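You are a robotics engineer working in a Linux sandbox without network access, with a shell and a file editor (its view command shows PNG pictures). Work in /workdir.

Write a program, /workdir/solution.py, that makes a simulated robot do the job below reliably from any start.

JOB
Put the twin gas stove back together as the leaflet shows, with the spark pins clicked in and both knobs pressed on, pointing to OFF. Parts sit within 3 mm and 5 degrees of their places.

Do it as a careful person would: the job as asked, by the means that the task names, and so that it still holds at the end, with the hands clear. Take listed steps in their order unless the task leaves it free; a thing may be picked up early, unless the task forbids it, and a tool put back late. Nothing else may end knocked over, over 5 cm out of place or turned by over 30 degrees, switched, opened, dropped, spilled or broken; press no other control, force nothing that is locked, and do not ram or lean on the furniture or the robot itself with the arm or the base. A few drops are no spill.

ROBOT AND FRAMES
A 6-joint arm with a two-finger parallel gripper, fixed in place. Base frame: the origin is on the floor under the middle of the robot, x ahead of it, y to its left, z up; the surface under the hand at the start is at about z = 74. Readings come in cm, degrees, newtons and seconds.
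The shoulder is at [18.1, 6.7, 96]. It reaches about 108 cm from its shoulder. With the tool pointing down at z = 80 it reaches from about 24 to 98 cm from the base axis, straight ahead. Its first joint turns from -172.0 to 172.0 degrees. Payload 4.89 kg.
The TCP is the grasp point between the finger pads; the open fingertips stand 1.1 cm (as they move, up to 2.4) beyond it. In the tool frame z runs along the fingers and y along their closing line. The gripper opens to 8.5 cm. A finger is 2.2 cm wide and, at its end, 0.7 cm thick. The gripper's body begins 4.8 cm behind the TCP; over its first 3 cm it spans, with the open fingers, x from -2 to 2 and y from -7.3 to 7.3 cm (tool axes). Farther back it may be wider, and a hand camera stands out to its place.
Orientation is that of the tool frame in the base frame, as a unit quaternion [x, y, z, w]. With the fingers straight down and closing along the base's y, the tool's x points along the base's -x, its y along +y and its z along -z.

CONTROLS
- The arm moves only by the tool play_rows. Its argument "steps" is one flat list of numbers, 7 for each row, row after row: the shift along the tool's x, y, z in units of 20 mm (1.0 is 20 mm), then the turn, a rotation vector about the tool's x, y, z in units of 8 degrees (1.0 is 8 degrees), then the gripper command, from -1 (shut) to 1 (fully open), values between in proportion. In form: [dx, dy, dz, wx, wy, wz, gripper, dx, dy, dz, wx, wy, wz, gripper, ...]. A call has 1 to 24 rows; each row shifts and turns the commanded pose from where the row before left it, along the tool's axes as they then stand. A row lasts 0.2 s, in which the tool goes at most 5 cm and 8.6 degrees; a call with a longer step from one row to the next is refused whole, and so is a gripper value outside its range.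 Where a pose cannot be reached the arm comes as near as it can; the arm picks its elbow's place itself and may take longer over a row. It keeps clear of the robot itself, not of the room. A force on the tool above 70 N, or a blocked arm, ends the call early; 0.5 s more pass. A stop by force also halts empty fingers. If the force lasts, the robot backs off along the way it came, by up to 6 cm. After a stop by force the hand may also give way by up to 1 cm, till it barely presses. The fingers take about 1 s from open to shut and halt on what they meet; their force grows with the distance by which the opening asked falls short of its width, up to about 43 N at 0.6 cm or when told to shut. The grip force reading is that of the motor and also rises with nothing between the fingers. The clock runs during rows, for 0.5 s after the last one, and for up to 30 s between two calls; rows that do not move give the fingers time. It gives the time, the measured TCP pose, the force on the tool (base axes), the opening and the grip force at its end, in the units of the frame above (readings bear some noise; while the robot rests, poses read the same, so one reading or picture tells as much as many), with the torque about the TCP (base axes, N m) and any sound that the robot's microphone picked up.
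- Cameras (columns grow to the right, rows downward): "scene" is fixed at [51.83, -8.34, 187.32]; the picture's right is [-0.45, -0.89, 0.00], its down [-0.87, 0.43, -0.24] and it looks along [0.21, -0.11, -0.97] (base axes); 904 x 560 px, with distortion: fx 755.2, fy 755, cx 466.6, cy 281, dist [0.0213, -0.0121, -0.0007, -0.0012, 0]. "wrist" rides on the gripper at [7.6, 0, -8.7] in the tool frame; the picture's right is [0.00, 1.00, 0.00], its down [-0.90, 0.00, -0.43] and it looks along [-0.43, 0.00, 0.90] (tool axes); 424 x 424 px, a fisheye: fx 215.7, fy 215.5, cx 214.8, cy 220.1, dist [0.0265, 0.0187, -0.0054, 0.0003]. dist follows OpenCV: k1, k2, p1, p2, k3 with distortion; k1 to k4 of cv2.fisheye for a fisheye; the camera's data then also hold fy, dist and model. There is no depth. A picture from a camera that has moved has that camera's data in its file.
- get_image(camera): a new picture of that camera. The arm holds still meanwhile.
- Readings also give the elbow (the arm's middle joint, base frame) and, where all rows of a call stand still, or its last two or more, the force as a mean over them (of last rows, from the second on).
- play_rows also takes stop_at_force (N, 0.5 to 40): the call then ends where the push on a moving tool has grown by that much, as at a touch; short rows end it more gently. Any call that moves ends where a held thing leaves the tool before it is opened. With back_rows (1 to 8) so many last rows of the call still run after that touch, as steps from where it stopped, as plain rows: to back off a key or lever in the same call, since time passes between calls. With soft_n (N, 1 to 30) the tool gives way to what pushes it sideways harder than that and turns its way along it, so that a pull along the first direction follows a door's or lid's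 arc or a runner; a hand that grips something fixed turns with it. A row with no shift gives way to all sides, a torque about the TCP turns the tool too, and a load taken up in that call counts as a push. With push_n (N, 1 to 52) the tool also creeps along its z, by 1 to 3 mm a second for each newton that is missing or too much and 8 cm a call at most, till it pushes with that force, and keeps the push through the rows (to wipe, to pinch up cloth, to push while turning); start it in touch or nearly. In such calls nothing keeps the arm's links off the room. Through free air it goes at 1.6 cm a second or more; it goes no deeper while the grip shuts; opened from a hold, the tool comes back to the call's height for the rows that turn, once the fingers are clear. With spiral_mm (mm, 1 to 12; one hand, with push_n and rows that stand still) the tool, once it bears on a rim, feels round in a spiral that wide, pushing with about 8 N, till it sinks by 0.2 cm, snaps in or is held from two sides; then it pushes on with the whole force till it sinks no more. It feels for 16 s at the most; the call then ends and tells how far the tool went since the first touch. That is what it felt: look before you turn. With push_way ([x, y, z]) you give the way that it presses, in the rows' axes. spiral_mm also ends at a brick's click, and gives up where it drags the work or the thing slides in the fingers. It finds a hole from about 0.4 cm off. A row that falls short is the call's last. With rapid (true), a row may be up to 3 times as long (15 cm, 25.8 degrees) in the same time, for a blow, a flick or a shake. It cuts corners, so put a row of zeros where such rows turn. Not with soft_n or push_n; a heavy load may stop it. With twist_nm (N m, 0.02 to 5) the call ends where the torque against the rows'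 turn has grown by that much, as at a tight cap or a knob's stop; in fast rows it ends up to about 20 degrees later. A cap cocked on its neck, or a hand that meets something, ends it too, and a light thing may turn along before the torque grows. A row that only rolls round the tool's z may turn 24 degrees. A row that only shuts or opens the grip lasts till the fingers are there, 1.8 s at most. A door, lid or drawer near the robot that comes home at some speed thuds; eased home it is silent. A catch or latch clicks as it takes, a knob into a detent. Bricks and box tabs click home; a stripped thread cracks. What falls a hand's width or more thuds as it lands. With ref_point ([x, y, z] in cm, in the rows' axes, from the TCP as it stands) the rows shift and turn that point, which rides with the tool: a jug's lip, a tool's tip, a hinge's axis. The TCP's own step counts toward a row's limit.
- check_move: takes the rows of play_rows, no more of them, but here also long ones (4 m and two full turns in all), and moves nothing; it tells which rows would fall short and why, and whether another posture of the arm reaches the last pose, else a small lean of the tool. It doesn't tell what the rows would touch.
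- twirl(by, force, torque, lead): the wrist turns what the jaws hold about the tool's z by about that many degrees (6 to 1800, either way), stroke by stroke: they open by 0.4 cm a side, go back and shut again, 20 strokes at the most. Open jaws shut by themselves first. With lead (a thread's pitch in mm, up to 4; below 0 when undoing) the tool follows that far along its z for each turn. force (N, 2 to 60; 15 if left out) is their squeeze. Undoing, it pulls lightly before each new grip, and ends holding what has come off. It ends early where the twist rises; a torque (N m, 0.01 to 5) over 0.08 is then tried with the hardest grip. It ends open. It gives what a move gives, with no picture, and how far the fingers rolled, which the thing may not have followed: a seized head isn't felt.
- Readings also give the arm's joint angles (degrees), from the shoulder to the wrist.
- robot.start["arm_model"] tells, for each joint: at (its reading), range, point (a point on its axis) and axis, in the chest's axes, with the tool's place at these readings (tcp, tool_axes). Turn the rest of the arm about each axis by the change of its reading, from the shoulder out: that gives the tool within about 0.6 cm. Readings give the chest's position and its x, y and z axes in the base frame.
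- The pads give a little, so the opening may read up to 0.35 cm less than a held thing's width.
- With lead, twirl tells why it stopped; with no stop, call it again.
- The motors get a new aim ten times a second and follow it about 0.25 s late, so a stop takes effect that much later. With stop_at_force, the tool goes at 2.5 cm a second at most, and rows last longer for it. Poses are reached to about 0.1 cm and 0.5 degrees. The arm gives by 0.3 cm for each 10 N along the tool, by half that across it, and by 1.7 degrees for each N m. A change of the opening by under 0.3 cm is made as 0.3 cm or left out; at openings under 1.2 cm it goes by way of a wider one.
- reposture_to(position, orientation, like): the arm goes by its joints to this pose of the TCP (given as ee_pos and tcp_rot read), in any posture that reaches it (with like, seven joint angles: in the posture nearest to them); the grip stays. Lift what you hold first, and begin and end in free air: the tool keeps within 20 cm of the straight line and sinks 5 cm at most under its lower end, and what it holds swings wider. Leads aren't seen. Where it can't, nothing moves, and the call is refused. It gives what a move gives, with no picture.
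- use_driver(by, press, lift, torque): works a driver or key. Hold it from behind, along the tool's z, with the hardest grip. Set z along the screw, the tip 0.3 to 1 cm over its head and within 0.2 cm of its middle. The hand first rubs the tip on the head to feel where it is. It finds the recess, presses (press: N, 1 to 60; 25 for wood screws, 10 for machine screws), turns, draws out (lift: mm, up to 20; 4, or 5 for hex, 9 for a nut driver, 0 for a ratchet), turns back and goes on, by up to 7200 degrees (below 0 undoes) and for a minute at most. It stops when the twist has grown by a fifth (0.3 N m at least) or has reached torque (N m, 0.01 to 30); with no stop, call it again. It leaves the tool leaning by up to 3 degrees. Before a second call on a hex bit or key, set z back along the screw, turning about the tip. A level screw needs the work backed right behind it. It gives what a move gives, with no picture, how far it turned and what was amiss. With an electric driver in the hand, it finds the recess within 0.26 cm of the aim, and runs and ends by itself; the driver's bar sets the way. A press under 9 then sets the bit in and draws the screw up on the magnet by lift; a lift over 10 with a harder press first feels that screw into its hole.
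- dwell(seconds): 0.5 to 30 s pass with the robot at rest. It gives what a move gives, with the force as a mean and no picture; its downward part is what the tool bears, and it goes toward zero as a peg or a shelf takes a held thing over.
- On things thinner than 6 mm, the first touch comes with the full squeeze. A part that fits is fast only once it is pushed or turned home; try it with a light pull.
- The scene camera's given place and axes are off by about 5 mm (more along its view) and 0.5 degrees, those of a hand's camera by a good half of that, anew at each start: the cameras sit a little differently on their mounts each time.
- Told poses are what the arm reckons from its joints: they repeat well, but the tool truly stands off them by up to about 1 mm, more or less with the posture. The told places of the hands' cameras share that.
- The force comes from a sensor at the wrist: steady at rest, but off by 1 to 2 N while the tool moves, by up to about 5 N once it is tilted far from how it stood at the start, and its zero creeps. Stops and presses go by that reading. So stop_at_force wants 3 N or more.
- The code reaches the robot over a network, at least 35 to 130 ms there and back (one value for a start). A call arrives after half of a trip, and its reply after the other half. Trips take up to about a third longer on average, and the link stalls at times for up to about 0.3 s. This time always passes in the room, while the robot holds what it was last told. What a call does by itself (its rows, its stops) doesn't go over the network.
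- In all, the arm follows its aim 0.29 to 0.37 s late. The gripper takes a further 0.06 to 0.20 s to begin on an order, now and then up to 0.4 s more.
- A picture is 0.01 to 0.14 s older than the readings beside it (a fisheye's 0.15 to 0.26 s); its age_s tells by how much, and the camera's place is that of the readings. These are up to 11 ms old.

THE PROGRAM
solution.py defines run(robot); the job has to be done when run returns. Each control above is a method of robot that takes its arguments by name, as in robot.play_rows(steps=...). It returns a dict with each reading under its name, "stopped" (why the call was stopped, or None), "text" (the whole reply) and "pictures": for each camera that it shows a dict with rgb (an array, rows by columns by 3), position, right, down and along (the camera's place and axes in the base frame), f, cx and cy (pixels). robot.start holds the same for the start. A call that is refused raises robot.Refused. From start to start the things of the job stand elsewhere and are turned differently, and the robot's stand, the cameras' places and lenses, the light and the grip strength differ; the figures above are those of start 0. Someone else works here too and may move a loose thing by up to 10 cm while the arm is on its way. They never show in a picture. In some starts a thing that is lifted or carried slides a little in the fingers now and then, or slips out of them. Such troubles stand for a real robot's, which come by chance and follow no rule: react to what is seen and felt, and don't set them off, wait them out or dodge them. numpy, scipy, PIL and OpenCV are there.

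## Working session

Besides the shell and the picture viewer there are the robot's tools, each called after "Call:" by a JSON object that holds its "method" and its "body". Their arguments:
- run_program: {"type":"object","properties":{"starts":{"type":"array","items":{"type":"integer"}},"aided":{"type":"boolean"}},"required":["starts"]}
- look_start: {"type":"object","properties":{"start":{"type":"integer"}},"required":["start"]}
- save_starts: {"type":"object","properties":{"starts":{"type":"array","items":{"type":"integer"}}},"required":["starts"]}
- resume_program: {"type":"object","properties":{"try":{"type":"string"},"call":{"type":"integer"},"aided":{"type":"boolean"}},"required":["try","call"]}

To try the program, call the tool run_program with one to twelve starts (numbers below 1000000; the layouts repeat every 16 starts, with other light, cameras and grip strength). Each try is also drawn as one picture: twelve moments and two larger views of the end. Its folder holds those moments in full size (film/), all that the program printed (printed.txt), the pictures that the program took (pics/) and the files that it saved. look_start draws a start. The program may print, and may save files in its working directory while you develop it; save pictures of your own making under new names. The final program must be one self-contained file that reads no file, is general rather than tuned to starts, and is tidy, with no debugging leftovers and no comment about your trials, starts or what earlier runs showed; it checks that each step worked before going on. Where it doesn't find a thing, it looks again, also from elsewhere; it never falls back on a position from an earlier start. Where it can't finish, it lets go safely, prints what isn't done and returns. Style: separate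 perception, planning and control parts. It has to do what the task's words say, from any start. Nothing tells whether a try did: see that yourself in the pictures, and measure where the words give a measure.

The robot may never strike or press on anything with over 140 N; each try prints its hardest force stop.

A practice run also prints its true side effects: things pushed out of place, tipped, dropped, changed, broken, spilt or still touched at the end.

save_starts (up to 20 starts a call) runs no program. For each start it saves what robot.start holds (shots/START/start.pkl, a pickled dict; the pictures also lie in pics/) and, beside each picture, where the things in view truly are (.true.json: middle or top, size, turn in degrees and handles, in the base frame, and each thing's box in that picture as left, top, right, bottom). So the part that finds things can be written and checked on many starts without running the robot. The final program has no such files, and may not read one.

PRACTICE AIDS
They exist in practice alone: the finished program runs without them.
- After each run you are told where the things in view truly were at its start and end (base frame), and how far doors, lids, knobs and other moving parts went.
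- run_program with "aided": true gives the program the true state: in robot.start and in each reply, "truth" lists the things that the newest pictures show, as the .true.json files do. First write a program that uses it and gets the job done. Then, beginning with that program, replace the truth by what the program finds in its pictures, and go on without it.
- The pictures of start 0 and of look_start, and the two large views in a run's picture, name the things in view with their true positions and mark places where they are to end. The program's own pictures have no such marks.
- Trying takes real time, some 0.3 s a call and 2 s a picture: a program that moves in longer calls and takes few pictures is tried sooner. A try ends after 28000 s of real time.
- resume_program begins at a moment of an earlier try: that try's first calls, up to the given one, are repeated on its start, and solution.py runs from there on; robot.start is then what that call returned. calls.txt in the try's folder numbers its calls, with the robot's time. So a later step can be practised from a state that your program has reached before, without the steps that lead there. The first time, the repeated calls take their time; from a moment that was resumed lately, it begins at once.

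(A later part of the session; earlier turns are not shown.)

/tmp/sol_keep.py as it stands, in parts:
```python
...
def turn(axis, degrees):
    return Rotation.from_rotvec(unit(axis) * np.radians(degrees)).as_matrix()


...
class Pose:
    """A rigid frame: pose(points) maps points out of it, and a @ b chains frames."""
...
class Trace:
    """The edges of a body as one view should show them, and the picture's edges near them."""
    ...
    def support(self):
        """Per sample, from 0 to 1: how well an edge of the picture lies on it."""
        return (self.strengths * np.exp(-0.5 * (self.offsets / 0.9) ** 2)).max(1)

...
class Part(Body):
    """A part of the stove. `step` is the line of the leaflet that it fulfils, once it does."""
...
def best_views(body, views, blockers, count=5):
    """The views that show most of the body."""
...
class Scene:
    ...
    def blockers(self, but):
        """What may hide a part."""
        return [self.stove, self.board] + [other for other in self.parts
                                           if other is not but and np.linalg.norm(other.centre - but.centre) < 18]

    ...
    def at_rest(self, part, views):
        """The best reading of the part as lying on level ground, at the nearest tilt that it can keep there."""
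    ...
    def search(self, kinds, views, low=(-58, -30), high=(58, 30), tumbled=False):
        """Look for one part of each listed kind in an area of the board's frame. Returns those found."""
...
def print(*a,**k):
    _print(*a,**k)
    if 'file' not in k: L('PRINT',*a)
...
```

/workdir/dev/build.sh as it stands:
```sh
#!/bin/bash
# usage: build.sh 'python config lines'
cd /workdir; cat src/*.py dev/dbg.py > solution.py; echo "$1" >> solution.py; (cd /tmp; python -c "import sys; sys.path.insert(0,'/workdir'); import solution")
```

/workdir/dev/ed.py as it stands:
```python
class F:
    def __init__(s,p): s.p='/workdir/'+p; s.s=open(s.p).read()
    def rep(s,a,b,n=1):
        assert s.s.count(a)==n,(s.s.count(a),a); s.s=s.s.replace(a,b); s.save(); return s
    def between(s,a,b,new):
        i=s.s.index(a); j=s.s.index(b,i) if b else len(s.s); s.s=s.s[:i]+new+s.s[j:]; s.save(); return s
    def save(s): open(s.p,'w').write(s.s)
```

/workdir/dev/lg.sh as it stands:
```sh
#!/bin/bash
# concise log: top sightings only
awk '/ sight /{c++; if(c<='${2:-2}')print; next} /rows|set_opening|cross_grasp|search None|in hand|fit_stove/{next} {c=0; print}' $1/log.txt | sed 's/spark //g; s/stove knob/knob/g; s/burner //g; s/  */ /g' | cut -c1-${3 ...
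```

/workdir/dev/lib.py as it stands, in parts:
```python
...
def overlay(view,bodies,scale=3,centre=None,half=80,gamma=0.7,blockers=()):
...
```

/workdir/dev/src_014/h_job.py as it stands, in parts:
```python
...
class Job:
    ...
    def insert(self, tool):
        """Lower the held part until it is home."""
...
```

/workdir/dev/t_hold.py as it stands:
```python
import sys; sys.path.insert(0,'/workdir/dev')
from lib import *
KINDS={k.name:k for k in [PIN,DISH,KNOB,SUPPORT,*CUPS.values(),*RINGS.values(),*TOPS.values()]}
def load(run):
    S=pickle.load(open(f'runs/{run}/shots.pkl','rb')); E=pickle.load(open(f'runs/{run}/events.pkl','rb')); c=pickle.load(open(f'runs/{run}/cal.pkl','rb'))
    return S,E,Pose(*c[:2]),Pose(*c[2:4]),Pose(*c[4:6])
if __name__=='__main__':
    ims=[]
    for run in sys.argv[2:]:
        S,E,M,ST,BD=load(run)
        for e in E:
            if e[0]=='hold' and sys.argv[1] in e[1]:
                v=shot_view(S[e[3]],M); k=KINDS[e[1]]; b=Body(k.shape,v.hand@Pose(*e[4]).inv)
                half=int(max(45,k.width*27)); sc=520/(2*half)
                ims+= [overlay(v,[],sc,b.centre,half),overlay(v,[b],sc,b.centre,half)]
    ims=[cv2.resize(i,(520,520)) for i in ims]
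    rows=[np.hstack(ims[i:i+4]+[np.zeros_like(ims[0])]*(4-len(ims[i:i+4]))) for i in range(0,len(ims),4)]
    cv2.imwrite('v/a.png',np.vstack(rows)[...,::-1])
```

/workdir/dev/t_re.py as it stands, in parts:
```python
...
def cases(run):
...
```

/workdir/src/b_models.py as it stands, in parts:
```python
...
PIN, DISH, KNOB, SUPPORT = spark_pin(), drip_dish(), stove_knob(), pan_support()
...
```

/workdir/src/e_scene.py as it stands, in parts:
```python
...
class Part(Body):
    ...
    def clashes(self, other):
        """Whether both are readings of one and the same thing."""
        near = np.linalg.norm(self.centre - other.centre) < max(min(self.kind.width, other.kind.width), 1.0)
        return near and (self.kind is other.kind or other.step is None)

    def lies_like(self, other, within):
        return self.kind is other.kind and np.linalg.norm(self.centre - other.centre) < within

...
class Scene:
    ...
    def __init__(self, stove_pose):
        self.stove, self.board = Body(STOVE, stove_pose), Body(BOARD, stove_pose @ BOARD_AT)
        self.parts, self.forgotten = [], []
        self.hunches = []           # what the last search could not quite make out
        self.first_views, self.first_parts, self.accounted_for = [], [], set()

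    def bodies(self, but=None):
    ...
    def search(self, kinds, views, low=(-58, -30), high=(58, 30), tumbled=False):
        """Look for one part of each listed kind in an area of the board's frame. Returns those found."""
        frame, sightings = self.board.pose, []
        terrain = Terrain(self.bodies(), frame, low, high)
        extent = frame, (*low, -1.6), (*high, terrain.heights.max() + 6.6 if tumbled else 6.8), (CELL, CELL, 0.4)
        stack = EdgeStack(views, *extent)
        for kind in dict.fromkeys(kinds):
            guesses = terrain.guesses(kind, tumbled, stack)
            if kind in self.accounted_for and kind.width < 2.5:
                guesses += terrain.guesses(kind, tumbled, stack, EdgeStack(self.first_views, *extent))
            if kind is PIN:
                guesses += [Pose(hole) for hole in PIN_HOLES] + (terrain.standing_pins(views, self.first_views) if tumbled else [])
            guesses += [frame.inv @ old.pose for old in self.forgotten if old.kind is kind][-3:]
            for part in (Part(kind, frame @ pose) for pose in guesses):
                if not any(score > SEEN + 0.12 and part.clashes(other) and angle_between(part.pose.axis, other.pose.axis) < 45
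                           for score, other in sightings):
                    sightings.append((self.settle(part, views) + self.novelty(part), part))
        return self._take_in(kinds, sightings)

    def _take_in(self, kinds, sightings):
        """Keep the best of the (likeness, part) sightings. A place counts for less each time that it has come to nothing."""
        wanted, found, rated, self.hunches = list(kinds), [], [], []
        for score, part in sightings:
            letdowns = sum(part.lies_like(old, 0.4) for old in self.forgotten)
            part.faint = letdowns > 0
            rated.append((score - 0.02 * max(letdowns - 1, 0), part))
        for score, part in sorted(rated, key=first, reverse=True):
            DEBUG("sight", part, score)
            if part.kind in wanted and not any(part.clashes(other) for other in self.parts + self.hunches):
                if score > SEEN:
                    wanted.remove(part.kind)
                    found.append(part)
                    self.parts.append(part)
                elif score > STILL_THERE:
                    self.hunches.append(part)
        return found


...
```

View /workdir/v/a.png

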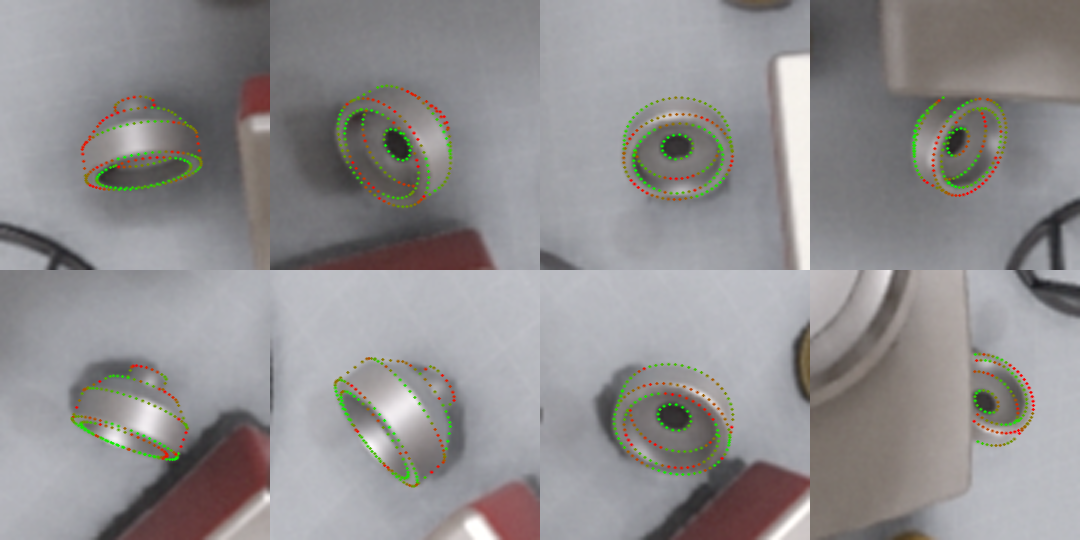

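```bash
cd /workdir; dev/lg.sh runs/025_start61 2 150 | sed -n '/held thing left/,$p' | head -24
```

```text
[559 1526s] PRINT small flame ring on the right: the arm was stopped on its way (stopped in row 5: the held thing left the tool; the commanded pose is
[560 1529s] IN HAND CHANGED [ 0.22 0.04 13.46] tilt 0 exp 0 dyaw 170 w 0.0
[568 1547s] sight small flame ring 0.85 [ 19.7 -10.6 0.78] tilt 0 truth-est [ 0.03 -0.08 -0.02] tilt 0 yaw 50.0
[568 1547s] search 1 of 1 (9.3s)
[568 1547s] plan ==== small flame ring at [ 19.7 -10.6 0.78] ptilt 0 lean 0 depth 0.42 open 6.6 tooltilt 0 roll -1 w 4.4 goal tilt 0 tool 0 (0.7s)
[574 1567s] review small flame ring 0.62 d 2 moved [-0.05 0.05 0. ] truth-est [ 0.01 -0.13 -0.02] tilt 0 yaw 50.0
[578 1575s] hold small flame ring 0.71 slid [ 0.05 0.02 -0.04] [ 0. -1.1 -0. ] tilt 1.4 truth-est [ 0.07 -0.02 0.02] tilt 1 yaw 57.0
[579 1580s] touch [-0.03 0.05 -0.57] 
[580 1581s] IN HAND CHANGED [-0.06 0.01 0.95] tilt 0 exp 0 dyaw 166 w 5.47
[585 1589s] seated small flame ring 2 0.37 off [ 0.03 -0.09 -0.01] tilt 0.2 yaw 0.0 | vs seat truth-est [-0.03 -0.01 -1.52] tilt 0 yaw 61.0
[594 1610s] seated small flame ring 6 0.39 off [-0.02 -0.07 -0.01] tilt 0.3 yaw 0.0 | vs seat truth-est [-0.03 -0.01 -1.52] tilt 0 yaw 61.0
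[594 1610s] PRINT small flame ring on the right: the small flame ring does not sit right
[603 1630s] sight small flame ring 0.85 [10.43 8.02 8.08] tilt 0 truth-est [ 0.02 0.03 -0.02] tilt 0 yaw 61.0
[603 1630s] search 1 of 1 (11.7s)
[603 1630s] seated drip dish 4 0.65 off [ 0.06 -0. 0.02] tilt 0.5 yaw -0.0 | vs seat truth-est [ 0.12 -0.01 -0.08] tilt 0 yaw 37.0
[603 1630s] plan ==== small flame ring at [10.43 8.02 8.08] ptilt 0 lean 0 depth 0.42 open 6.6 tooltilt 0 roll 1 w 4.4 goal tilt 0 tool 0 (0.7s)
[609 1652s] review small flame ring 0.65 d 2 moved [ 0.06 -0.08 0. ] truth-est [ 0.03 -0.05 -0.02] tilt 0 yaw 61.0
[613 1659s] hold small flame ring 0.75 slid [ 0.16 0.01 -0.15] [-0. -1.1 0. ] tilt 1.0 truth-est [ 0.05 0.06 -0.08] tilt 0 yaw 64.0
[615 1666s] touch [ 0. 0.03 -0.56] 
[616 1667s] IN HAND CHANGED [0.06 0.08 0.96] tilt 0 exp 0 dyaw -118 w 5.47
[621 1676s] seated small flame ring 2 0.39 off [-0.12 -0.06 -0.02] tilt 0.2 yaw -0.0 | vs seat truth-est [-0.1 -0.09 -1.52] tilt 0 yaw 67.0
[629 1691s] seated small flame ring 6 0.41 off [-0.1 -0.03 -0.02] tilt 0.1 yaw -0.0 | vs seat truth-est [-0.1 -0.09 -1.52] tilt 0 yaw 67.0
[629 1691s] plan ==== large top at [-15.49 -10.48 0.73] ptilt 0 lean 0 depth 0.34 open 7.5 tooltilt 0 roll 17 w 5.34 goal tilt 0 tool 0 (1.6s)
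[635 1705s] review large top 0.76 d 2 moved [0.04 0. 0. ] truth-est [ 0.1 -0.02 0.03] tilt 0 yaw -135.0
```

```bash
cd /workdir; cat runs/01[6-9]*/log.txt runs/02*/log.txt 2>/dev/null | grep " seated " | python -c "
import sys,re,collections,numpy as np
D=collections.defaultdict(list);Fa=collections.defaultdict(list)
for l in sys.stdin:
    m=re.search(r'seated (.*?) (\d+) (-?[\d.]+) off .*truth-est \[(.*?)\] tilt (\d+)',l)
    if m:
        e=np.linalg.norm([float(x) for x in m[4].split()]); (D if e<.3 and int(m[5])<5 else Fa)[m[1]].append(float(m[3]))
for k in D: print(k,len(D[k]),sorted(D[k])[:5],'false',sorted(Fa[k])[-4:])
"; cat runs/01[6-9]*/log.txt runs/02*/log.txt 2>/dev/null | grep -o "touch \[.*\]" | awk -F'[][]' '{n=split($2,a," "); print a[n]}' | sort -n | uniq -c | head -12 | tr '\n' ' '
```

```text
spark pin 27 [0.36, 0.39, 0.47, 0.48, 0.51] false []
drip dish 80 [0.53, 0.53, 0.53, 0.53, 0.53] false [0.14, 0.14, 0.14, 0.14]
large burner cup 24 [0.54, 0.55, 0.56, 0.56, 0.57] false []
small burner cup 16 [0.58, 0.64, 0.65, 0.66, 0.67] false [0.15, 0.16, 0.16, 0.16]
large flame ring 19 [0.48, 0.66, 0.66, 0.68, 0.69] false []
small flame ring 19 [0.62, 0.66, 0.67, 0.69, 0.69] false [0.39, 0.39, 0.4, 0.41]
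large burner top 36 [0.53, 0.54, 0.56, 0.57, 0.59] false []
small burner top 35 [0.55, 0.58, 0.6, 0.64, 0.66] false [0.24, 0.24, 0.26, 0.28]
stove knob 52 [0.58, 0.6, 0.62, 0.65, 0.65] false []
pan support 56 [0.75, 0.79, 0.79, 0.79, 0.79] false [0.05, 0.05, 0.05, 0.06]
      2 -0.59       1 -0.58       1 -0.57       2 -0.56       1 -0.49       1 -0.48       1 -0.23       1 -0.18       1 -0.16       1 -0.13       1 -0.11       4 -0.09 
```

```bash
cd /workdir; python - <<'E'
import sys; sys.path.insert(0,'dev')
from ed import F
f=F('src/e_scene.py')
f.between('''        near = np.linalg.norm(self.centre - other.centre) < max(min(''','    def lies_like','''        apart, narrow, wide = np.linalg.norm(self.centre - other.centre), *sorted((self.kind.width, other.kind.width))
        if self.kind is other.kind:
            return apart < max(narrow, 1.0)
        return other.step is None and apart < (max(0.4 * wide, 1.3) if wide < 1.8 * narrow else 1.0 * (wide < 4))

''')
f.rep('''        self.hunches = []           # what the last search could not quite make out
''','''        self.hunches = []           # what the last search could not quite make out
        self.old_hunches = []
''')
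f.rep('''            guesses += [frame.inv @ old.pose for old in self.forgotten if old.kind is kind][-3:]
''','''            for known in (self.forgotten, self.old_hunches):
                guesses += [frame.inv @ old.pose for old in known if old.kind is kind][-4:]
''')
f.between('    def _take_in(','        for score, part in sorted(rated','''    def _take_in(self, kinds, sightings):
        """Keep the best of the (likeness, part) sightings.

        A place counts for more where earlier searches had a hunch, and for less each time that it has come to nothing.
        """
        wanted, found, rated, self.hunches = list(kinds), [], [], []
        for score, part in sightings:
            hints, letdowns = (sum(part.lies_like(old, 0.4) for old in known) for known in (self.old_hunches, self.forgotten))
            part.faint = letdowns > 0
            rated.append((score + 0.03 * (min(hints, 3) - max(letdowns - 1, 0)), part))
''')
f.rep('''                    self.hunches.append(part)
        return found''','''                    self.hunches.append(part)
        self.old_hunches += self.hunches[2::-1]
        return found''')
E
(python dev/t_scene.py 0 2 > /tmp/a.txt 2>&1 & python dev/t_scene.py 1 2 > /tmp/b.txt 2>&1; wait; cat /tmp/a.txt /tmp/b.txt | cut -c1-12 | tr '\n' ' '; grep -c '!!!' /tmp/a.txt /tmp/b.txt); dev/build.sh 'DROPS=[(k,3,16) for k in ("dish","cup","ring","top","support")]; ATTEMPTS=6; SEED=3'
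```

```text
16 23s 14  l 19 27s 14  l 21 30s 14  s 23 24s 14  p 26 25s 14  f 28 27s 14  f 30 25s 14  f 17 26s 14  f 20 26s 14  f 22 28s 14  f 25 29s 14  l 27 25s 14  f 29 28s 14  l 31 24s 14  f /tmp/a.txt:0
/tmp/b.txt:0
```

Call:
{"method": "run_program", "body": {"starts": [62,63,64], "aided": true}}

```text
start 62: the program ran to its end; ended at 1708 s after 715 calls; force stops 0; side effects: none; picture: runs/026_start62/film.png
truly, at the start (base frame, cm): drip dish middle [76.9, 14.8, 75.7], turned 53.0 degrees; large burner cup middle [71.1, 1.8, 76.5], turned -135.0 degrees; large flame ring middle [64.7, 6.7, 75.9], turned -135.0 degrees; large burner top middle [60.5, -0.4, 75.9], turned -135.0 degrees; pan support middle [94.1, 3.0, 78.1], turned 115.0 degrees; drip dish middle [24.4, -37.8, 75.7], turned -135.0 degrees; small burner cup middle [34.0, -18.7, 76.5], turned -139.0 degrees; small flame ring middle [34.9, -28.1, 75.9], turned 76.0 degrees; small burner top middle [39.5, -12.7, 75.9], turned 162.0 degrees; pan support middle [38.3, -48.9, 78.2], turned -135.0 degrees; spark pin middle [50.7, -9.4, 77.0], turned -135.0 degrees; stove knob middle [50.4, -3.2, 76.2], turned 51.0 degrees; spark pin middle [47.6, -12.5, 77.0], turned -135.0 degrees; stove knob middle [42.4, -19.0, 76.2], turned 174.0 degrees; twin stove middle [60.8, -23.3, 78.7], turned -135.0 degrees; gas stove board middle [56.9, -18.7, 75.2], turned -135.0 degrees
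truly, at the end (base frame, cm): drip dish middle [70.0, -16.9, 81.5], turned 66.0 degrees; large burner cup middle [70.0, -17.0, 82.9], turned 141.0 degrees; large flame ring middle [70.0, -17.0, 85.2], turned 151.0 degrees; large burner top middle [69.6, 11.5, 75.9], turned -85.0 degrees; pan support middle [69.9, -16.9, 84.0], turned 135.0 degrees; drip dish middle [55.2, -31.8, 81.5], turned -98.0 degrees; small burner cup middle [55.2, -31.9, 82.9], turned -132.0 degrees; small flame ring middle [55.3, -31.9, 84.6], turned 77.0 degrees; small burner top middle [55.3, -32.0, 86.2], turned -176.0 degrees; pan support middle [55.1, -31.9, 84.0], turned -131.0 degrees; stove knob middle [58.1, -14.6, 82.3], turned -135.0 degrees; spark pin middle [57.8, -34.4, 83.3], turned -156.0 degrees; stove knob middle [52.8, -19.9, 82.3], turned -136.0 degrees; twin stove middle [60.8, -23.3, 78.7], turned -135.0 degrees; gas stove board middle [56.9, -18.7, 75.2], turned -135.0 degrees; gas stove leaflet middle [68.2, -56.2, 87.3], turned -146.0 degrees
drip dish on the left: the arm was stopped on its way (dev drop)
drip dish on the right: the arm was stopped on its way (dev drop)
drip dish on the right: no loose drip dish was found
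large burner cup on the left: the arm was stopped on its way (dev drop)
small burner cup on the right: the arm was stopped on its way (dev drop)
large flame ring on the left: the large flame ring is not between the fingers
large flame ring on the left: the arm was stopped on its way (dev drop)
small flame ring on the right: the arm was stopped on its way (dev drop)
large burner top on the left: the arm was stopped on its way (dev drop)
large burner top on the left: the large burner top does not sit right
large burner top on the left: the large burner top does not sit right
large burner top on the left: the large burner top is not between the fingers
SKIP gave up on the large burner top on the left
small burner top on the right: the arm was stopped on its way (dev drop)
pan support on the left: the arm was stopped on its way (dev drop)
pan support on the right: the arm was stopped on its way (dev drop)
The stove is back together.
calls 715 pics 236 cpu 253

start 63: the program ran to its end; ended at 1285 s after 538 calls; force stops 0; side effects: none; picture: runs/026_start63/film.png
truly, at the start (base frame, cm): drip dish middle [86.1, 12.1, 75.7], turned -72.0 degrees; large burner cup middle [81.7, -1.8, 76.5], turned -135.0 degrees; large flame ring middle [75.3, 3.2, 75.9], turned -135.0 degrees; large burner top middle [67.7, -0.2, 75.9], turned 107.0 degrees; pan support middle [104.7, -7.8, 78.2], turned -138.0 degrees; drip dish middle [32.2, -41.6, 75.7], turned 61.0 degrees; small burner cup middle [48.1, -37.5, 76.5], turned -135.0 degrees; small flame ring middle [45.0, -31.2, 75.9], turned 85.0 degrees; small burner top middle [47.4, -19.0, 75.9], turned 109.0 degrees; pan support middle [48.9, -52.5, 78.2], turned -135.0 degrees; stove knob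 middle [57.9, -6.4, 75.8], turned 164.0 degrees; stove knob middle [54.3, -20.6, 76.2], turned -135.0 degrees; twin stove middle [71.4, -26.9, 78.7], turned -135.0 degrees; gas stove board middle [67.5, -22.3, 75.2], turned -135.0 degrees
truly, at the end (base frame, cm): drip dish middle [80.6, -20.6, 81.5], turned -147.0 degrees; large burner cup middle [80.6, -20.5, 82.9], turned 94.0 degrees; large flame ring middle [80.7, -20.5, 84.6], turned -158.0 degrees; large burner top middle [80.7, -20.5, 85.7], turned 90.0 degrees; pan support middle [80.6, -20.6, 84.0], turned -135.0 degrees; drip dish middle [65.8, -35.4, 81.5], turned 76.0 degrees; small burner cup middle [65.7, -35.3, 82.9], turned -137.0 degrees; small flame ring middle [65.7, -35.3, 84.6], turned 84.0 degrees; small burner top middle [65.8, -35.3, 85.7], turned 111.0 degrees; pan support middle [65.8, -35.4, 84.0], turned -45.0 degrees; stove knob middle [63.4, -23.5, 82.3], turned -135.0 degrees; spark pin middle [68.4, -38.0, 83.3], turned -145.0 degrees; stove knob middle [68.7, -18.1, 82.3], turned -135.0 degrees; twin stove middle [71.4, -26.9, 78.7], turned -135.0 degrees; gas stove board middle [67.5, -22.3, 75.2], turned -135.0 degrees; gas stove leaflet middle [83.4, -56.9, 87.3], turned -138.0 degrees
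drip dish on the left: the arm was stopped on its way (dev drop)
drip dish on the right: the arm was stopped on its way (dev drop)
large burner cup on the left: the arm was stopped on its way (dev drop)
small burner cup on the right: the arm was stopped on its way (dev drop)
large flame ring on the left: the arm was stopped on its way (dev drop)
small flame ring on the right: the arm was stopped on its way (dev drop)
large burner top on the left: the arm was stopped on its way (dev drop)
large burner top on the left: the large burner top is not between the fingers
small burner top on the right: the arm was stopped on its way (dev drop)
pan support on the left: the arm was stopped on its way (dev drop)
pan support on the right: the arm was stopped on its way (dev drop)
The stove is back together.
calls 538 pics 163 cpu 181

start 64: the program ran to its end; ended at 1310 s after 561 calls; force stops 0; side effects: none; picture: runs/026_start64/film.png
truly, at the start (base frame, cm): drip dish middle [101.5, 10.0, 75.7], turned -141.0 degrees; large burner cup middle [92.3, -5.3, 76.5], turned -135.0 degrees; large flame ring middle [87.2, 4.0, 75.9], turned 149.0 degrees; large burner top middle [80.4, -2.9, 75.9], turned -54.0 degrees; pan support middle [113.2, -9.0, 78.2], turned 97.0 degrees; drip dish middle [44.5, -46.9, 75.7], turned -37.0 degrees; small burner cup middle [58.7, -41.0, 76.5], turned -135.0 degrees; small flame ring middle [51.0, -30.2, 75.9], turned 71.0 degrees; small burner top middle [66.3, -13.9, 75.9], turned 46.0 degrees; pan support middle [59.5, -56.0, 78.2], turned -135.0 degrees; spark pin middle [71.9, -16.5, 77.0], turned -135.0 degrees; stove knob middle [72.6, -9.0, 76.2], turned 100.0 degrees; spark pin middle [68.8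, -19.6, 77.0], turned -135.0 degrees; stove knob middle [65.2, -22.5, 76.2], turned 42.0 degrees
truly, at the end (base frame, cm): drip dish middle [91.1, -24.0, 81.5], turned -143.0 degrees; large burner cup middle [91.2, -24.1, 82.9], turned -106.0 degrees; large flame ring middle [91.2, -24.0, 84.6], turned 129.0 degrees; large burner top middle [91.2, -24.0, 85.7], turned -68.0 degrees; pan support middle [91.1, -24.0, 84.0], turned 135.0 degrees; drip dish middle [76.4, -38.8, 81.5], turned -25.0 degrees; small burner cup middle [76.4, -38.9, 82.9], turned -113.0 degrees; small flame ring middle [76.4, -38.9, 84.6], turned 78.0 degrees; small burner top middle [76.4, -38.9, 85.7], turned 51.0 degrees; pan support middle [76.3, -39.0, 84.0], turned -45.0 degrees; stove knob middle [74.0, -27.0, 82.3], turned -135.0 degrees; spark pin middle [79.0, -41.5, 83.3], turned -175.0 degrees; stove knob middle [79.3, -21.7, 82.3], turned -135.0 degrees; twin stove middle [82.0, -30.4, 78.7], turned -135.0 degrees; gas stove board middle [78.1, -25.8, 75.2], turned -135.0 degrees; gas stove leaflet middle [92.7, -60.3, 87.3], turned -121.0 degrees
drip dish on the left: the arm was stopped on its way (dev drop)
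drip dish on the right: the arm was stopped on its way (dev drop)
large burner cup on the left: the arm was stopped on its way (dev drop)
small burner cup on the right: the arm was stopped on its way (dev drop)
large flame ring on the left: the arm was stopped on its way (dev drop)
small flame ring on the right: the arm was stopped on its way (dev drop)
large burner top on the left: the arm was stopped on its way (dev drop)
small burner top on the right: the arm was stopped on its way (dev drop)
pan support on the left: the arm was stopped on its way (dev drop)
pan support on the right: the arm was stopped on its way (dev drop)
pan support on the right: the arm was stopped on its way (stopped in row 6: the held thing left the tool; the commanded pose is now the measured one)
The stove is back together.
calls 561 pics 174 cpu 205
```

```bash
cd /workdir; dev/lg.sh runs/026_start62 1 165 | sed -n '/==== large flame/,$p' | grep -v "search [01] of\|seated drip" | sed 's/truth-est/TE/' | head -84
```

```text
[289 700s] plan ==== large flame ring at [-23.52 -12.48 0.76] ptilt 0 lean 0 depth 0.42 open 8.0 tooltilt 0 roll 59 w 5.8 goal tilt 0 tool 0 (1.5s)
[295 713s] review large flame ring 0.02 d 2 moved [ 0.02 -0.01 -0. ] TE [-7.2 3.27 -0.01] tilt 0 yaw -133.0
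[295 713s] PRINT large flame ring on the left: the large flame ring is not between the fingers
[304 731s] sight large flame ring 0.90 [-30.67 -9.15 0.74] tilt 0 TE [ 0.01 -0. 0.01] tilt 0 yaw -133.0
[304 731s] plan ==== large flame ring at [-30.67 -9.15 0.74] ptilt 0 lean 0 depth 0.42 open 8.0 tooltilt 0 roll -5 w 5.8 goal tilt 0 tool 0 (0.9s)
[310 745s] review large flame ring 0.58 d 2 moved [-0.02 0. 0. ] TE [ 0.02 -0.04 0.01] tilt 0 yaw -133.0
[314 754s] DEV DROP large flame ring row 5 at [ 70.12 -17.01 91. ]
[314 754s] PRINT large flame ring on the left: the arm was stopped on its way (dev drop)
[315 756s] IN HAND CHANGED [-4.65 13.22 20.35] tilt 180 exp 0 dyaw -116 w 0.0
[323 774s] sight large flame ring 0.62 [-24.35 9.16 0.77] tilt 0 TE [-0.17 0.01 -0.02] tilt 180 yaw -131.0
[323 774s] seated large cup 4 0.60 off [ 0.07 -0.04 -0.04] tilt 0.2 yaw 0.0 | vs seat TE [ 0. -0. -0.09] tilt 0 yaw 139.0
[323 774s] plan ==== large flame ring at [-24.35 9.16 0.77] ptilt 0 lean 0 depth 0.42 open 8.0 tooltilt 0 roll -63 w 5.8 goal tilt 0 tool 0 (1.0s)
[325 785s] review large flame ring 0.46 d 9 moved [ 0.05 -0.06 -0. ] TE [-0.18 -0.07 -0.02] tilt 180 yaw -131.0
[329 792s] review large flame ring 0.42 d 2 moved [-0.21 -0.24 -0. ] TE [-0.5 -0.1 -0.02] tilt 180 yaw -131.0
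[333 800s] hold large flame ring 0.56 slid [-0.46 -0.02 0.46] [-0. -0.7 0.1] tilt 1.1 TE [-0.06 0.14 0.48] tilt 179 yaw 155.0
[334 801s] IN HAND CHANGED [-0.06 0.08 -0.43] tilt 179 exp 0 dyaw 125 w 5.75
[335 806s] touch [ 0.02 -0.02 0.08] 
[341 814s] seated large flame ring 2 0.62 off [-0.05 0.12 0.02] tilt 0.2 yaw 0.0 | vs seat TE [-0.07 0.07 0.49] tilt 180 yaw 155.0
[341 814s] plan ==== small flame ring at [22.19 -8.9 0.79] ptilt 0 lean 0 depth 0.42 open 6.6 tooltilt 0 roll -24 w 4.4 goal tilt 0 tool 0 (0.9s)
[347 828s] review small flame ring 0.67 d 2 moved [-0.05 0.07 0. ] TE [-0.02 -0.04 -0.03] tilt 0 yaw 76.0
[350 832s] DEV DROP small flame ring row 5 at [ 34.96 -28.18 84.75]
[350 832s] PRINT small flame ring on the right: the arm was stopped on its way (dev drop)
[359 853s] sight small flame ring 0.82 [22.17 -8.94 0.74] tilt 0 TE [-0. 0.05 0.01] tilt 0 yaw 74.0
[359 853s] plan ==== small flame ring at [22.17 -8.94 0.74] ptilt 0 lean 0 depth 0.42 open 6.6 tooltilt 0 roll -16 w 4.4 goal tilt 0 tool 0 (0.9s)
[365 873s] review small flame ring 0.64 d 2 moved [-0.04 0.05 0. ] TE [-0.01 -0.01 0.01] tilt 0 yaw 74.0
[369 881s] hold small flame ring 0.73 slid [ 0.21 -0.02 -0.26] [ 0. -0.7 -0. ] tilt 0.5 TE [-0.05 0.2 -0.21] tilt 1 yaw 77.0
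[371 886s] touch [0.01 0.03 0.13] 
[372 888s] IN HAND CHANGED [-0.16 0.05 0.24] tilt 0 exp 0 dyaw -43 w 5.47
[377 895s] seated small flame ring 2 0.67 off [-0.01 0.12 -0.06] tilt 0.4 yaw -0.0 | vs seat TE [-0.07 0.15 -0.11] tilt 0 yaw 77.0
[377 895s] plan ==== large top at [-15.45 -10.51 0.72] ptilt 0 lean 0 depth 0.34 open 7.5 tooltilt 0 roll 19 w 5.34 goal tilt 0 tool 0 (1.7s)
[383 909s] review large top 0.80 d 2 moved [ 0.02 -0. 0. ] TE [-0.01 0.06 0.04] tilt 0 yaw -135.0
[387 917s] DEV DROP large top row 2 at [ 66.78 -11.39 90.04]
[387 917s] PRINT large top on the left: the arm was stopped on its way (dev drop)
[388 919s] IN HAND CHANGED [11.03 6.07 19.17] tilt 0 exp 0 dyaw -72 w 0.0
[396 936s] sight large top 0.76 [-15.4 -10.26 0.72] tilt 0 TE [ 0.02 -0.01 0.04] tilt 0 yaw -133.0
[396 936s] seated large flame ring 4 0.58 off [-0.03 0.12 -0.03] tilt 0.7 yaw -0.0 | vs seat TE [-0.07 0.07 0.49] tilt 180 yaw 155.0
[396 936s] plan ==== large top at [-15.4 -10.26 0.72] ptilt 0 lean 0 depth 0.34 open 7.5 tooltilt 0 roll 16 w 5.34 goal tilt 0 tool 0 (1.6s)
[402 953s] review large top 0.79 d 2 moved [0.05 0. 0. ] TE [ 0.04 -0. 0.04] tilt 0 yaw -133.0
[406 961s] hold large top 0.57 slid [ 0.02 -0.01 -0.01] [ 0. -0.3 -0. ] tilt 0.6 TE [0. 0.08 0.02] tilt 0 yaw -127.0
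[407 964s] touch [-0.02 -0.06 0.55] 
[415 993s] seated large top 2 0.58 off [-0.18 -0.13 0.58] tilt 13.0 yaw -2.0 | vs seat TE [ 0. -0. 0.58] tilt 0 yaw -127.0
[423 1008s] seated large top 6 0.52 off [-0.01 -0.06 0.48] tilt 6.2 yaw -0.2 | vs seat TE [ 0. -0. 0.58] tilt 0 yaw -127.0
[423 1008s] PRINT large top on the left: the large top does not sit right
[432 1027s] sight large top 0.63 [-10.52 8.02 10.95] tilt 6 TE [0.01 0.03 0.2 ] tilt 0 yaw -127.0
[432 1027s] plan ==== large top at [-10.52 8.02 10.95] ptilt 6 lean 0 depth 0.34 open 7.5 tooltilt 6 roll 7 w 5.34 goal tilt 0 tool 0 (2.7s)
[438 1045s] review large top 0.46 d 2 moved [-0.04 0.04 0. ] TE [0.04 0.14 0.2 ] tilt 0 yaw -127.0
[441 1053s] IN HAND CHANGED [-0.09 0.05 -0.19] tilt 6 exp 0 dyaw -4 w 5.41
[442 1053s] hold large top 0.75 slid [-0.15 -0. -0.19] [0. 6.6 0. ] tilt 6.6 TE [-0.01 -0.06 0. ] tilt 6 yaw -94.0
[443 1054s] IN HAND CHANGED [-0. 0.01 0.09] tilt 1 exp 0 dyaw -4 w 5.41
[444 1058s] touch [-0. -0.05 0.04] 
[454 1079s] sight large top 0.87 [-30.28 -12.3 0.7 ] tilt 0 TE [-0.09 0.04 0.05] tilt 0 yaw -94.0
[462 1100s] seated large flame ring 4 0.48 off [-0.02 0.02 -0.04] tilt 0.2 yaw -0.0 | vs seat TE [ 0. -0. 0.49] tilt 180 yaw 153.0
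[462 1100s] plan ==== large top at [-30.28 -12.3 0.7 ] ptilt 0 lean 0 depth 0.34 open 7.5 tooltilt 0 roll 2 w 5.34 goal tilt 0 tool 0 (1.3s)
[468 1113s] review large top 0.68 d 2 moved [0.05 0. 0. ] TE [-0.07 0.01 0.05] tilt 0 yaw -94.0
[472 1120s] hold large top 0.55 slid [ 0.03 -0.01 0. ] [ 0.1 -0.3 -0. ] tilt 0.2 TE [-0.02 -0.03 0.02] tilt 1 yaw -114.0
[473 1124s] touch [0.02 0.01 0.55] 
[480 1151s] seated large top 2 0.54 off [-0.18 -0.08 0.67] tilt 19.2 yaw -4.4 | vs seat TE [ 0. -0. 0.58] tilt 0 yaw -115.0
[488 1166s] seated large top 6 0.53 off [-0.01 0.01 0.5 ] tilt 6.2 yaw -0.1 | vs seat TE [ 0. -0. 0.58] tilt 0 yaw -115.0
[488 1166s] PRINT large top on the left: the large top does not sit right
[497 1186s] sight large top 0.67 [-10.55 8.09 11.05] tilt 3 TE [ 0.03 -0.04 0.11] tilt 0 yaw -115.0
[497 1186s] plan ==== large top at [-10.55 8.09 11.05] ptilt 3 lean 0 depth 0.34 open 7.5 tooltilt 3 roll -28 w 5.34 goal tilt 0 tool 0 (1.7s)
[499 1196s] review large top 0.50 d 9 moved [-0.35 -0.02 -0. ] TE [-0.23 0.19 0.11] tilt 0 yaw -115.0
[503 1202s] review large top 0.50 d 2 moved [0.54 0.04 0. ] TE [ 0.18 -0.16 0.11] tilt 0 yaw -115.0
[503 1202s] PRINT large top on the left: the large top is not between the fingers
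[512 1222s] sight large top 0.63 [-10.51 8.06 10.93] tilt 7 TE [-0.01 -0.01 0.22] tilt 0 yaw -115.0
[512 1222s] plan ==== large top at [-10.51 8.06 10.93] ptilt 7 lean 0 depth 0.34 open 7.5 tooltilt 7 roll 3 w 5.34 goal tilt 0 tool 0 (2.5s)
[518 1242s] review large top 0.47 d 2 moved [-0.07 0.05 0. ] TE [0.01 0.02 0.22] tilt 0 yaw -115.0
[521 1250s] IN HAND CHANGED [-0.08 -0.01 -0.17] tilt 6 exp 0 dyaw 4 w 5.36
[522 1250s] hold large top 0.72 slid [-0.09 -0.01 -0.24] [0. 6.8 0. ] tilt 6.7 TE [-0.01 0.01 -0.07] tilt 6 yaw -86.0
[523 1251s] IN HAND CHANGED [0.01 0.07 0.04] tilt 0 exp 0 dyaw 5 w 5.36
[524 1255s] touch [-0.04 0.02 0.03] 
[534 1276s] sight large top 0.88 [-30.33 -12.39 0.69] tilt 0 TE [-0.03 -0.02 0.06] tilt 0 yaw -85.0
[542 1297s] seated large flame ring 4 0.48 off [-0.03 0.01 -0.05] tilt 0.1 yaw -0.0 | vs seat TE [ 0. -0. 0.49] tilt 180 yaw 151.0
[542 1297s] PRINT SKIP gave up on the large top on the left
[542 1297s] plan ==== small top at [ 8.12 -16.58 0.72] ptilt 0 lean 0 depth 0.34 open 6.2 tooltilt 0 roll 3 w 3.96 goal tilt 0 tool 0 (1.2s)
[548 1311s] review small top 0.51 d 2 moved [ 0.04 -0.09 0. ] TE [-0.08 0.01 0.03] tilt 0 yaw 162.0
[552 1320s] DEV DROP small top row 6 at [ 55.17 -31.78 92.42]
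[552 1320s] PRINT small top on the right: the arm was stopped on its way (dev drop)
[553 1322s] IN HAND CHANGED [10.39 2.72 15.58] tilt 180 exp 0 dyaw 147 w 0.0
[561 1339s] sight small top 0.83 [ 6.78 -2.03 6.36] tilt 0 TE [-0.03 0.05 0.19] tilt 180 yaw 142.0
[561 1339s] seated small flame ring 4 0.68 off [-0.02 0.13 -0.08] tilt 0.2 yaw 0.0 | vs seat TE [-0.07 0.15 -0.11] tilt 0 yaw 77.0
[561 1339s] plan ==== small top at [ 6.78 -2.03 6.36] ptilt 0 lean 0 depth 0.34 open 6.2 tooltilt 0 roll 45 w 3.96 goal tilt 0 tool 0 (1.6s)
[567 1364s] review small top 0.63 d 2 moved [-0.01 -0.02 -0. ] TE [0.05 0.16 0.19] tilt 180 yaw 142.0
[571 1370s] hold small top 0.79 slid [-0.04 -0.01 0.1 ] [ 0. 1.9 -0. ] tilt 1.6 TE [0.03 0.07 0.32] tilt 180 yaw -176.0
```

```bash
cd /workdir; cat > dev/t_flip.py <<'E'
import sys; sys.path.insert(0,'/workdir/dev')
from t_re import *
ims=[]
for run in sys.argv[1].split(','):
  for e,sc,V,T in cases(run):
    for t in T:
        k=KINDS[t['name']]
        if 180 not in k.topples or k is KNOB or 8<t['tilt']<172 or t['centre'][2]>83 or len(V)>6: continue
        c=np.array(t['centre']); res=[]
        for tilt in (0,180):
            R=turn(X,tilt); p=Part(k,Pose(c-R@k.shape.centre,R)); bl=sc.blockers(p); W=best_views(p,V,bl)
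            s,pose=sc.at_rest(p,W); p.pose=pose; tr=[Trace(p,v,bl) for v in W]
            res.append((s,sum(x.support()@x.weight for x in tr),sum(x.weight.sum() for x in tr)))
            if t['tilt']>90: ims.append(np.hstack([overlay(v,[p] if tilt or 1 else [],3,p.centre,40,gamma=.5,blockers=bl) for v in W[:2]]+[overlay(v,[],3,p.centre,40,gamma=.5) for v in W[2*(tilt>0):2*(tilt>0)+2]]))
        (a,b,c_),(d,f,g)=res
        if a>.4: print(run[-2:],k.name[:5],k.name[-4:],t['tilt'],f'{a:.2f}/{d:.2f}',' '.join(f'{((f-z*g)-(b-z*c_))/c_:.2f}' for z in (.2,.35)),end=' | ',flush=True)
if ims: cv2.imwrite('v/a.png',np.vstack(ims)[...,::-1])
E
rm -f v/a.png; (python dev/t_flip.py 026_start62,026_start63,026_start64 > /tmp/a.txt 2>&1 & python dev/t_flip.py 025_start58,025_start60,021_start59 > /tmp/b.txt 2>&1; wait; cat /tmp/a.txt /tmp/b.txt)
```

```text
62 drip  dish 0 0.71/0.41 -0.32 -0.31 | 62 large  cup 0 0.63/0.29 -0.38 -0.32 | 62 small  cup 0 0.75/0.47 -0.34 -0.31 | 62 large ring 0 0.80/0.38 -0.28 -0.40 | 62 large ring 180 0.50/0.53 0.27 0.16 | 62 small ring 0 0.80/0.35 -0.33 -0.46 | 62 large  top 0 0.75/0.50 -0.04 -0.15 | 62 large  top 0 0.76/0.49 -0.05 -0.16 | 62 large  top 0 0.76/0.49 -0.06 -0.17 | 62 small  top 180 0.71/0.71 0.29 0.21 | 63 drip  dish 0 0.75/0.44 -0.35 -0.33 | 63 large ring 0 0.83/0.41 -0.23 -0.36 | 63 small ring 0 0.85/0.36 -0.36 -0.49 | 63 large  top 0 0.81/0.48 -0.12 -0.23 | 63 large  top 0 0.85/0.49 -0.16 -0.26 | 63 small  top 0 0.85/0.58 -0.06 -0.14 | 64 drip  dish 0 0.69/0.42 -0.30 -0.28 | 64 large  cup 0 0.67/0.31 -0.41 -0.35 | 64 large ring 0 0.79/0.35 -0.31 -0.45 | 64 small ring 0 0.79/0.33 -0.38 -0.48 | 64 large  top 0 0.77/0.47 -0.12 -0.22 | 58 small  cup 0 0.71/0.38 -0.37 -0.34 | 58 large ring 0 0.79/0.35 -0.32 -0.45 | 58 small ring 0 0.77/0.33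 -0.34 -0.45 | 58 large  top 0 0.77/0.45 -0.13 -0.24 | 58 small  top 0 0.81/0.52 -0.10 -0.19 | 60 drip  dish 0 0.66/0.42 -0.27 -0.25 | 60 drip  dish 0 0.53/0.33 -0.34 -0.26 | 60 drip  dish 0 0.49/0.24 -0.36 -0.28 | 60 drip  dish 0 0.52/0.46 -0.18 -0.13 | 60 drip  dish 0 0.47/0.47 -0.12 -0.05 | 60 drip  dish 0 0.52/0.28 -0.38 -0.30 | 60 drip  dish 0 0.49/0.46 -0.16 -0.09 | 60 large  cup 3 0.60/0.38 -0.28 -0.23 | 60 large ring 0 0.84/0.39 -0.33 -0.42 | 60 small ring 0 0.76/0.35 -0.33 -0.42 | 60 large  top 0 0.77/0.43 -0.16 -0.28 | 60 small  top 0 0.72/0.42 -0.18 -0.27 | 59 drip  dish 0 0.70/0.45 -0.30 -0.27 | 59 drip  dish 0 0.74/0.46 -0.33 -0.30 | 59 small  cup 0 0.72/0.40 -0.35 -0.33 | 59 large ring 0 0.84/0.41 -0.27 -0.39 | 59 small ring 0 0.84/0.42 -0.28 -0.37 | 59 large  top 0 0.76/0.47 -0.09 -0.20 | 59 small  top 0 0.75/0.52 -0.07 -0.15 | 
```

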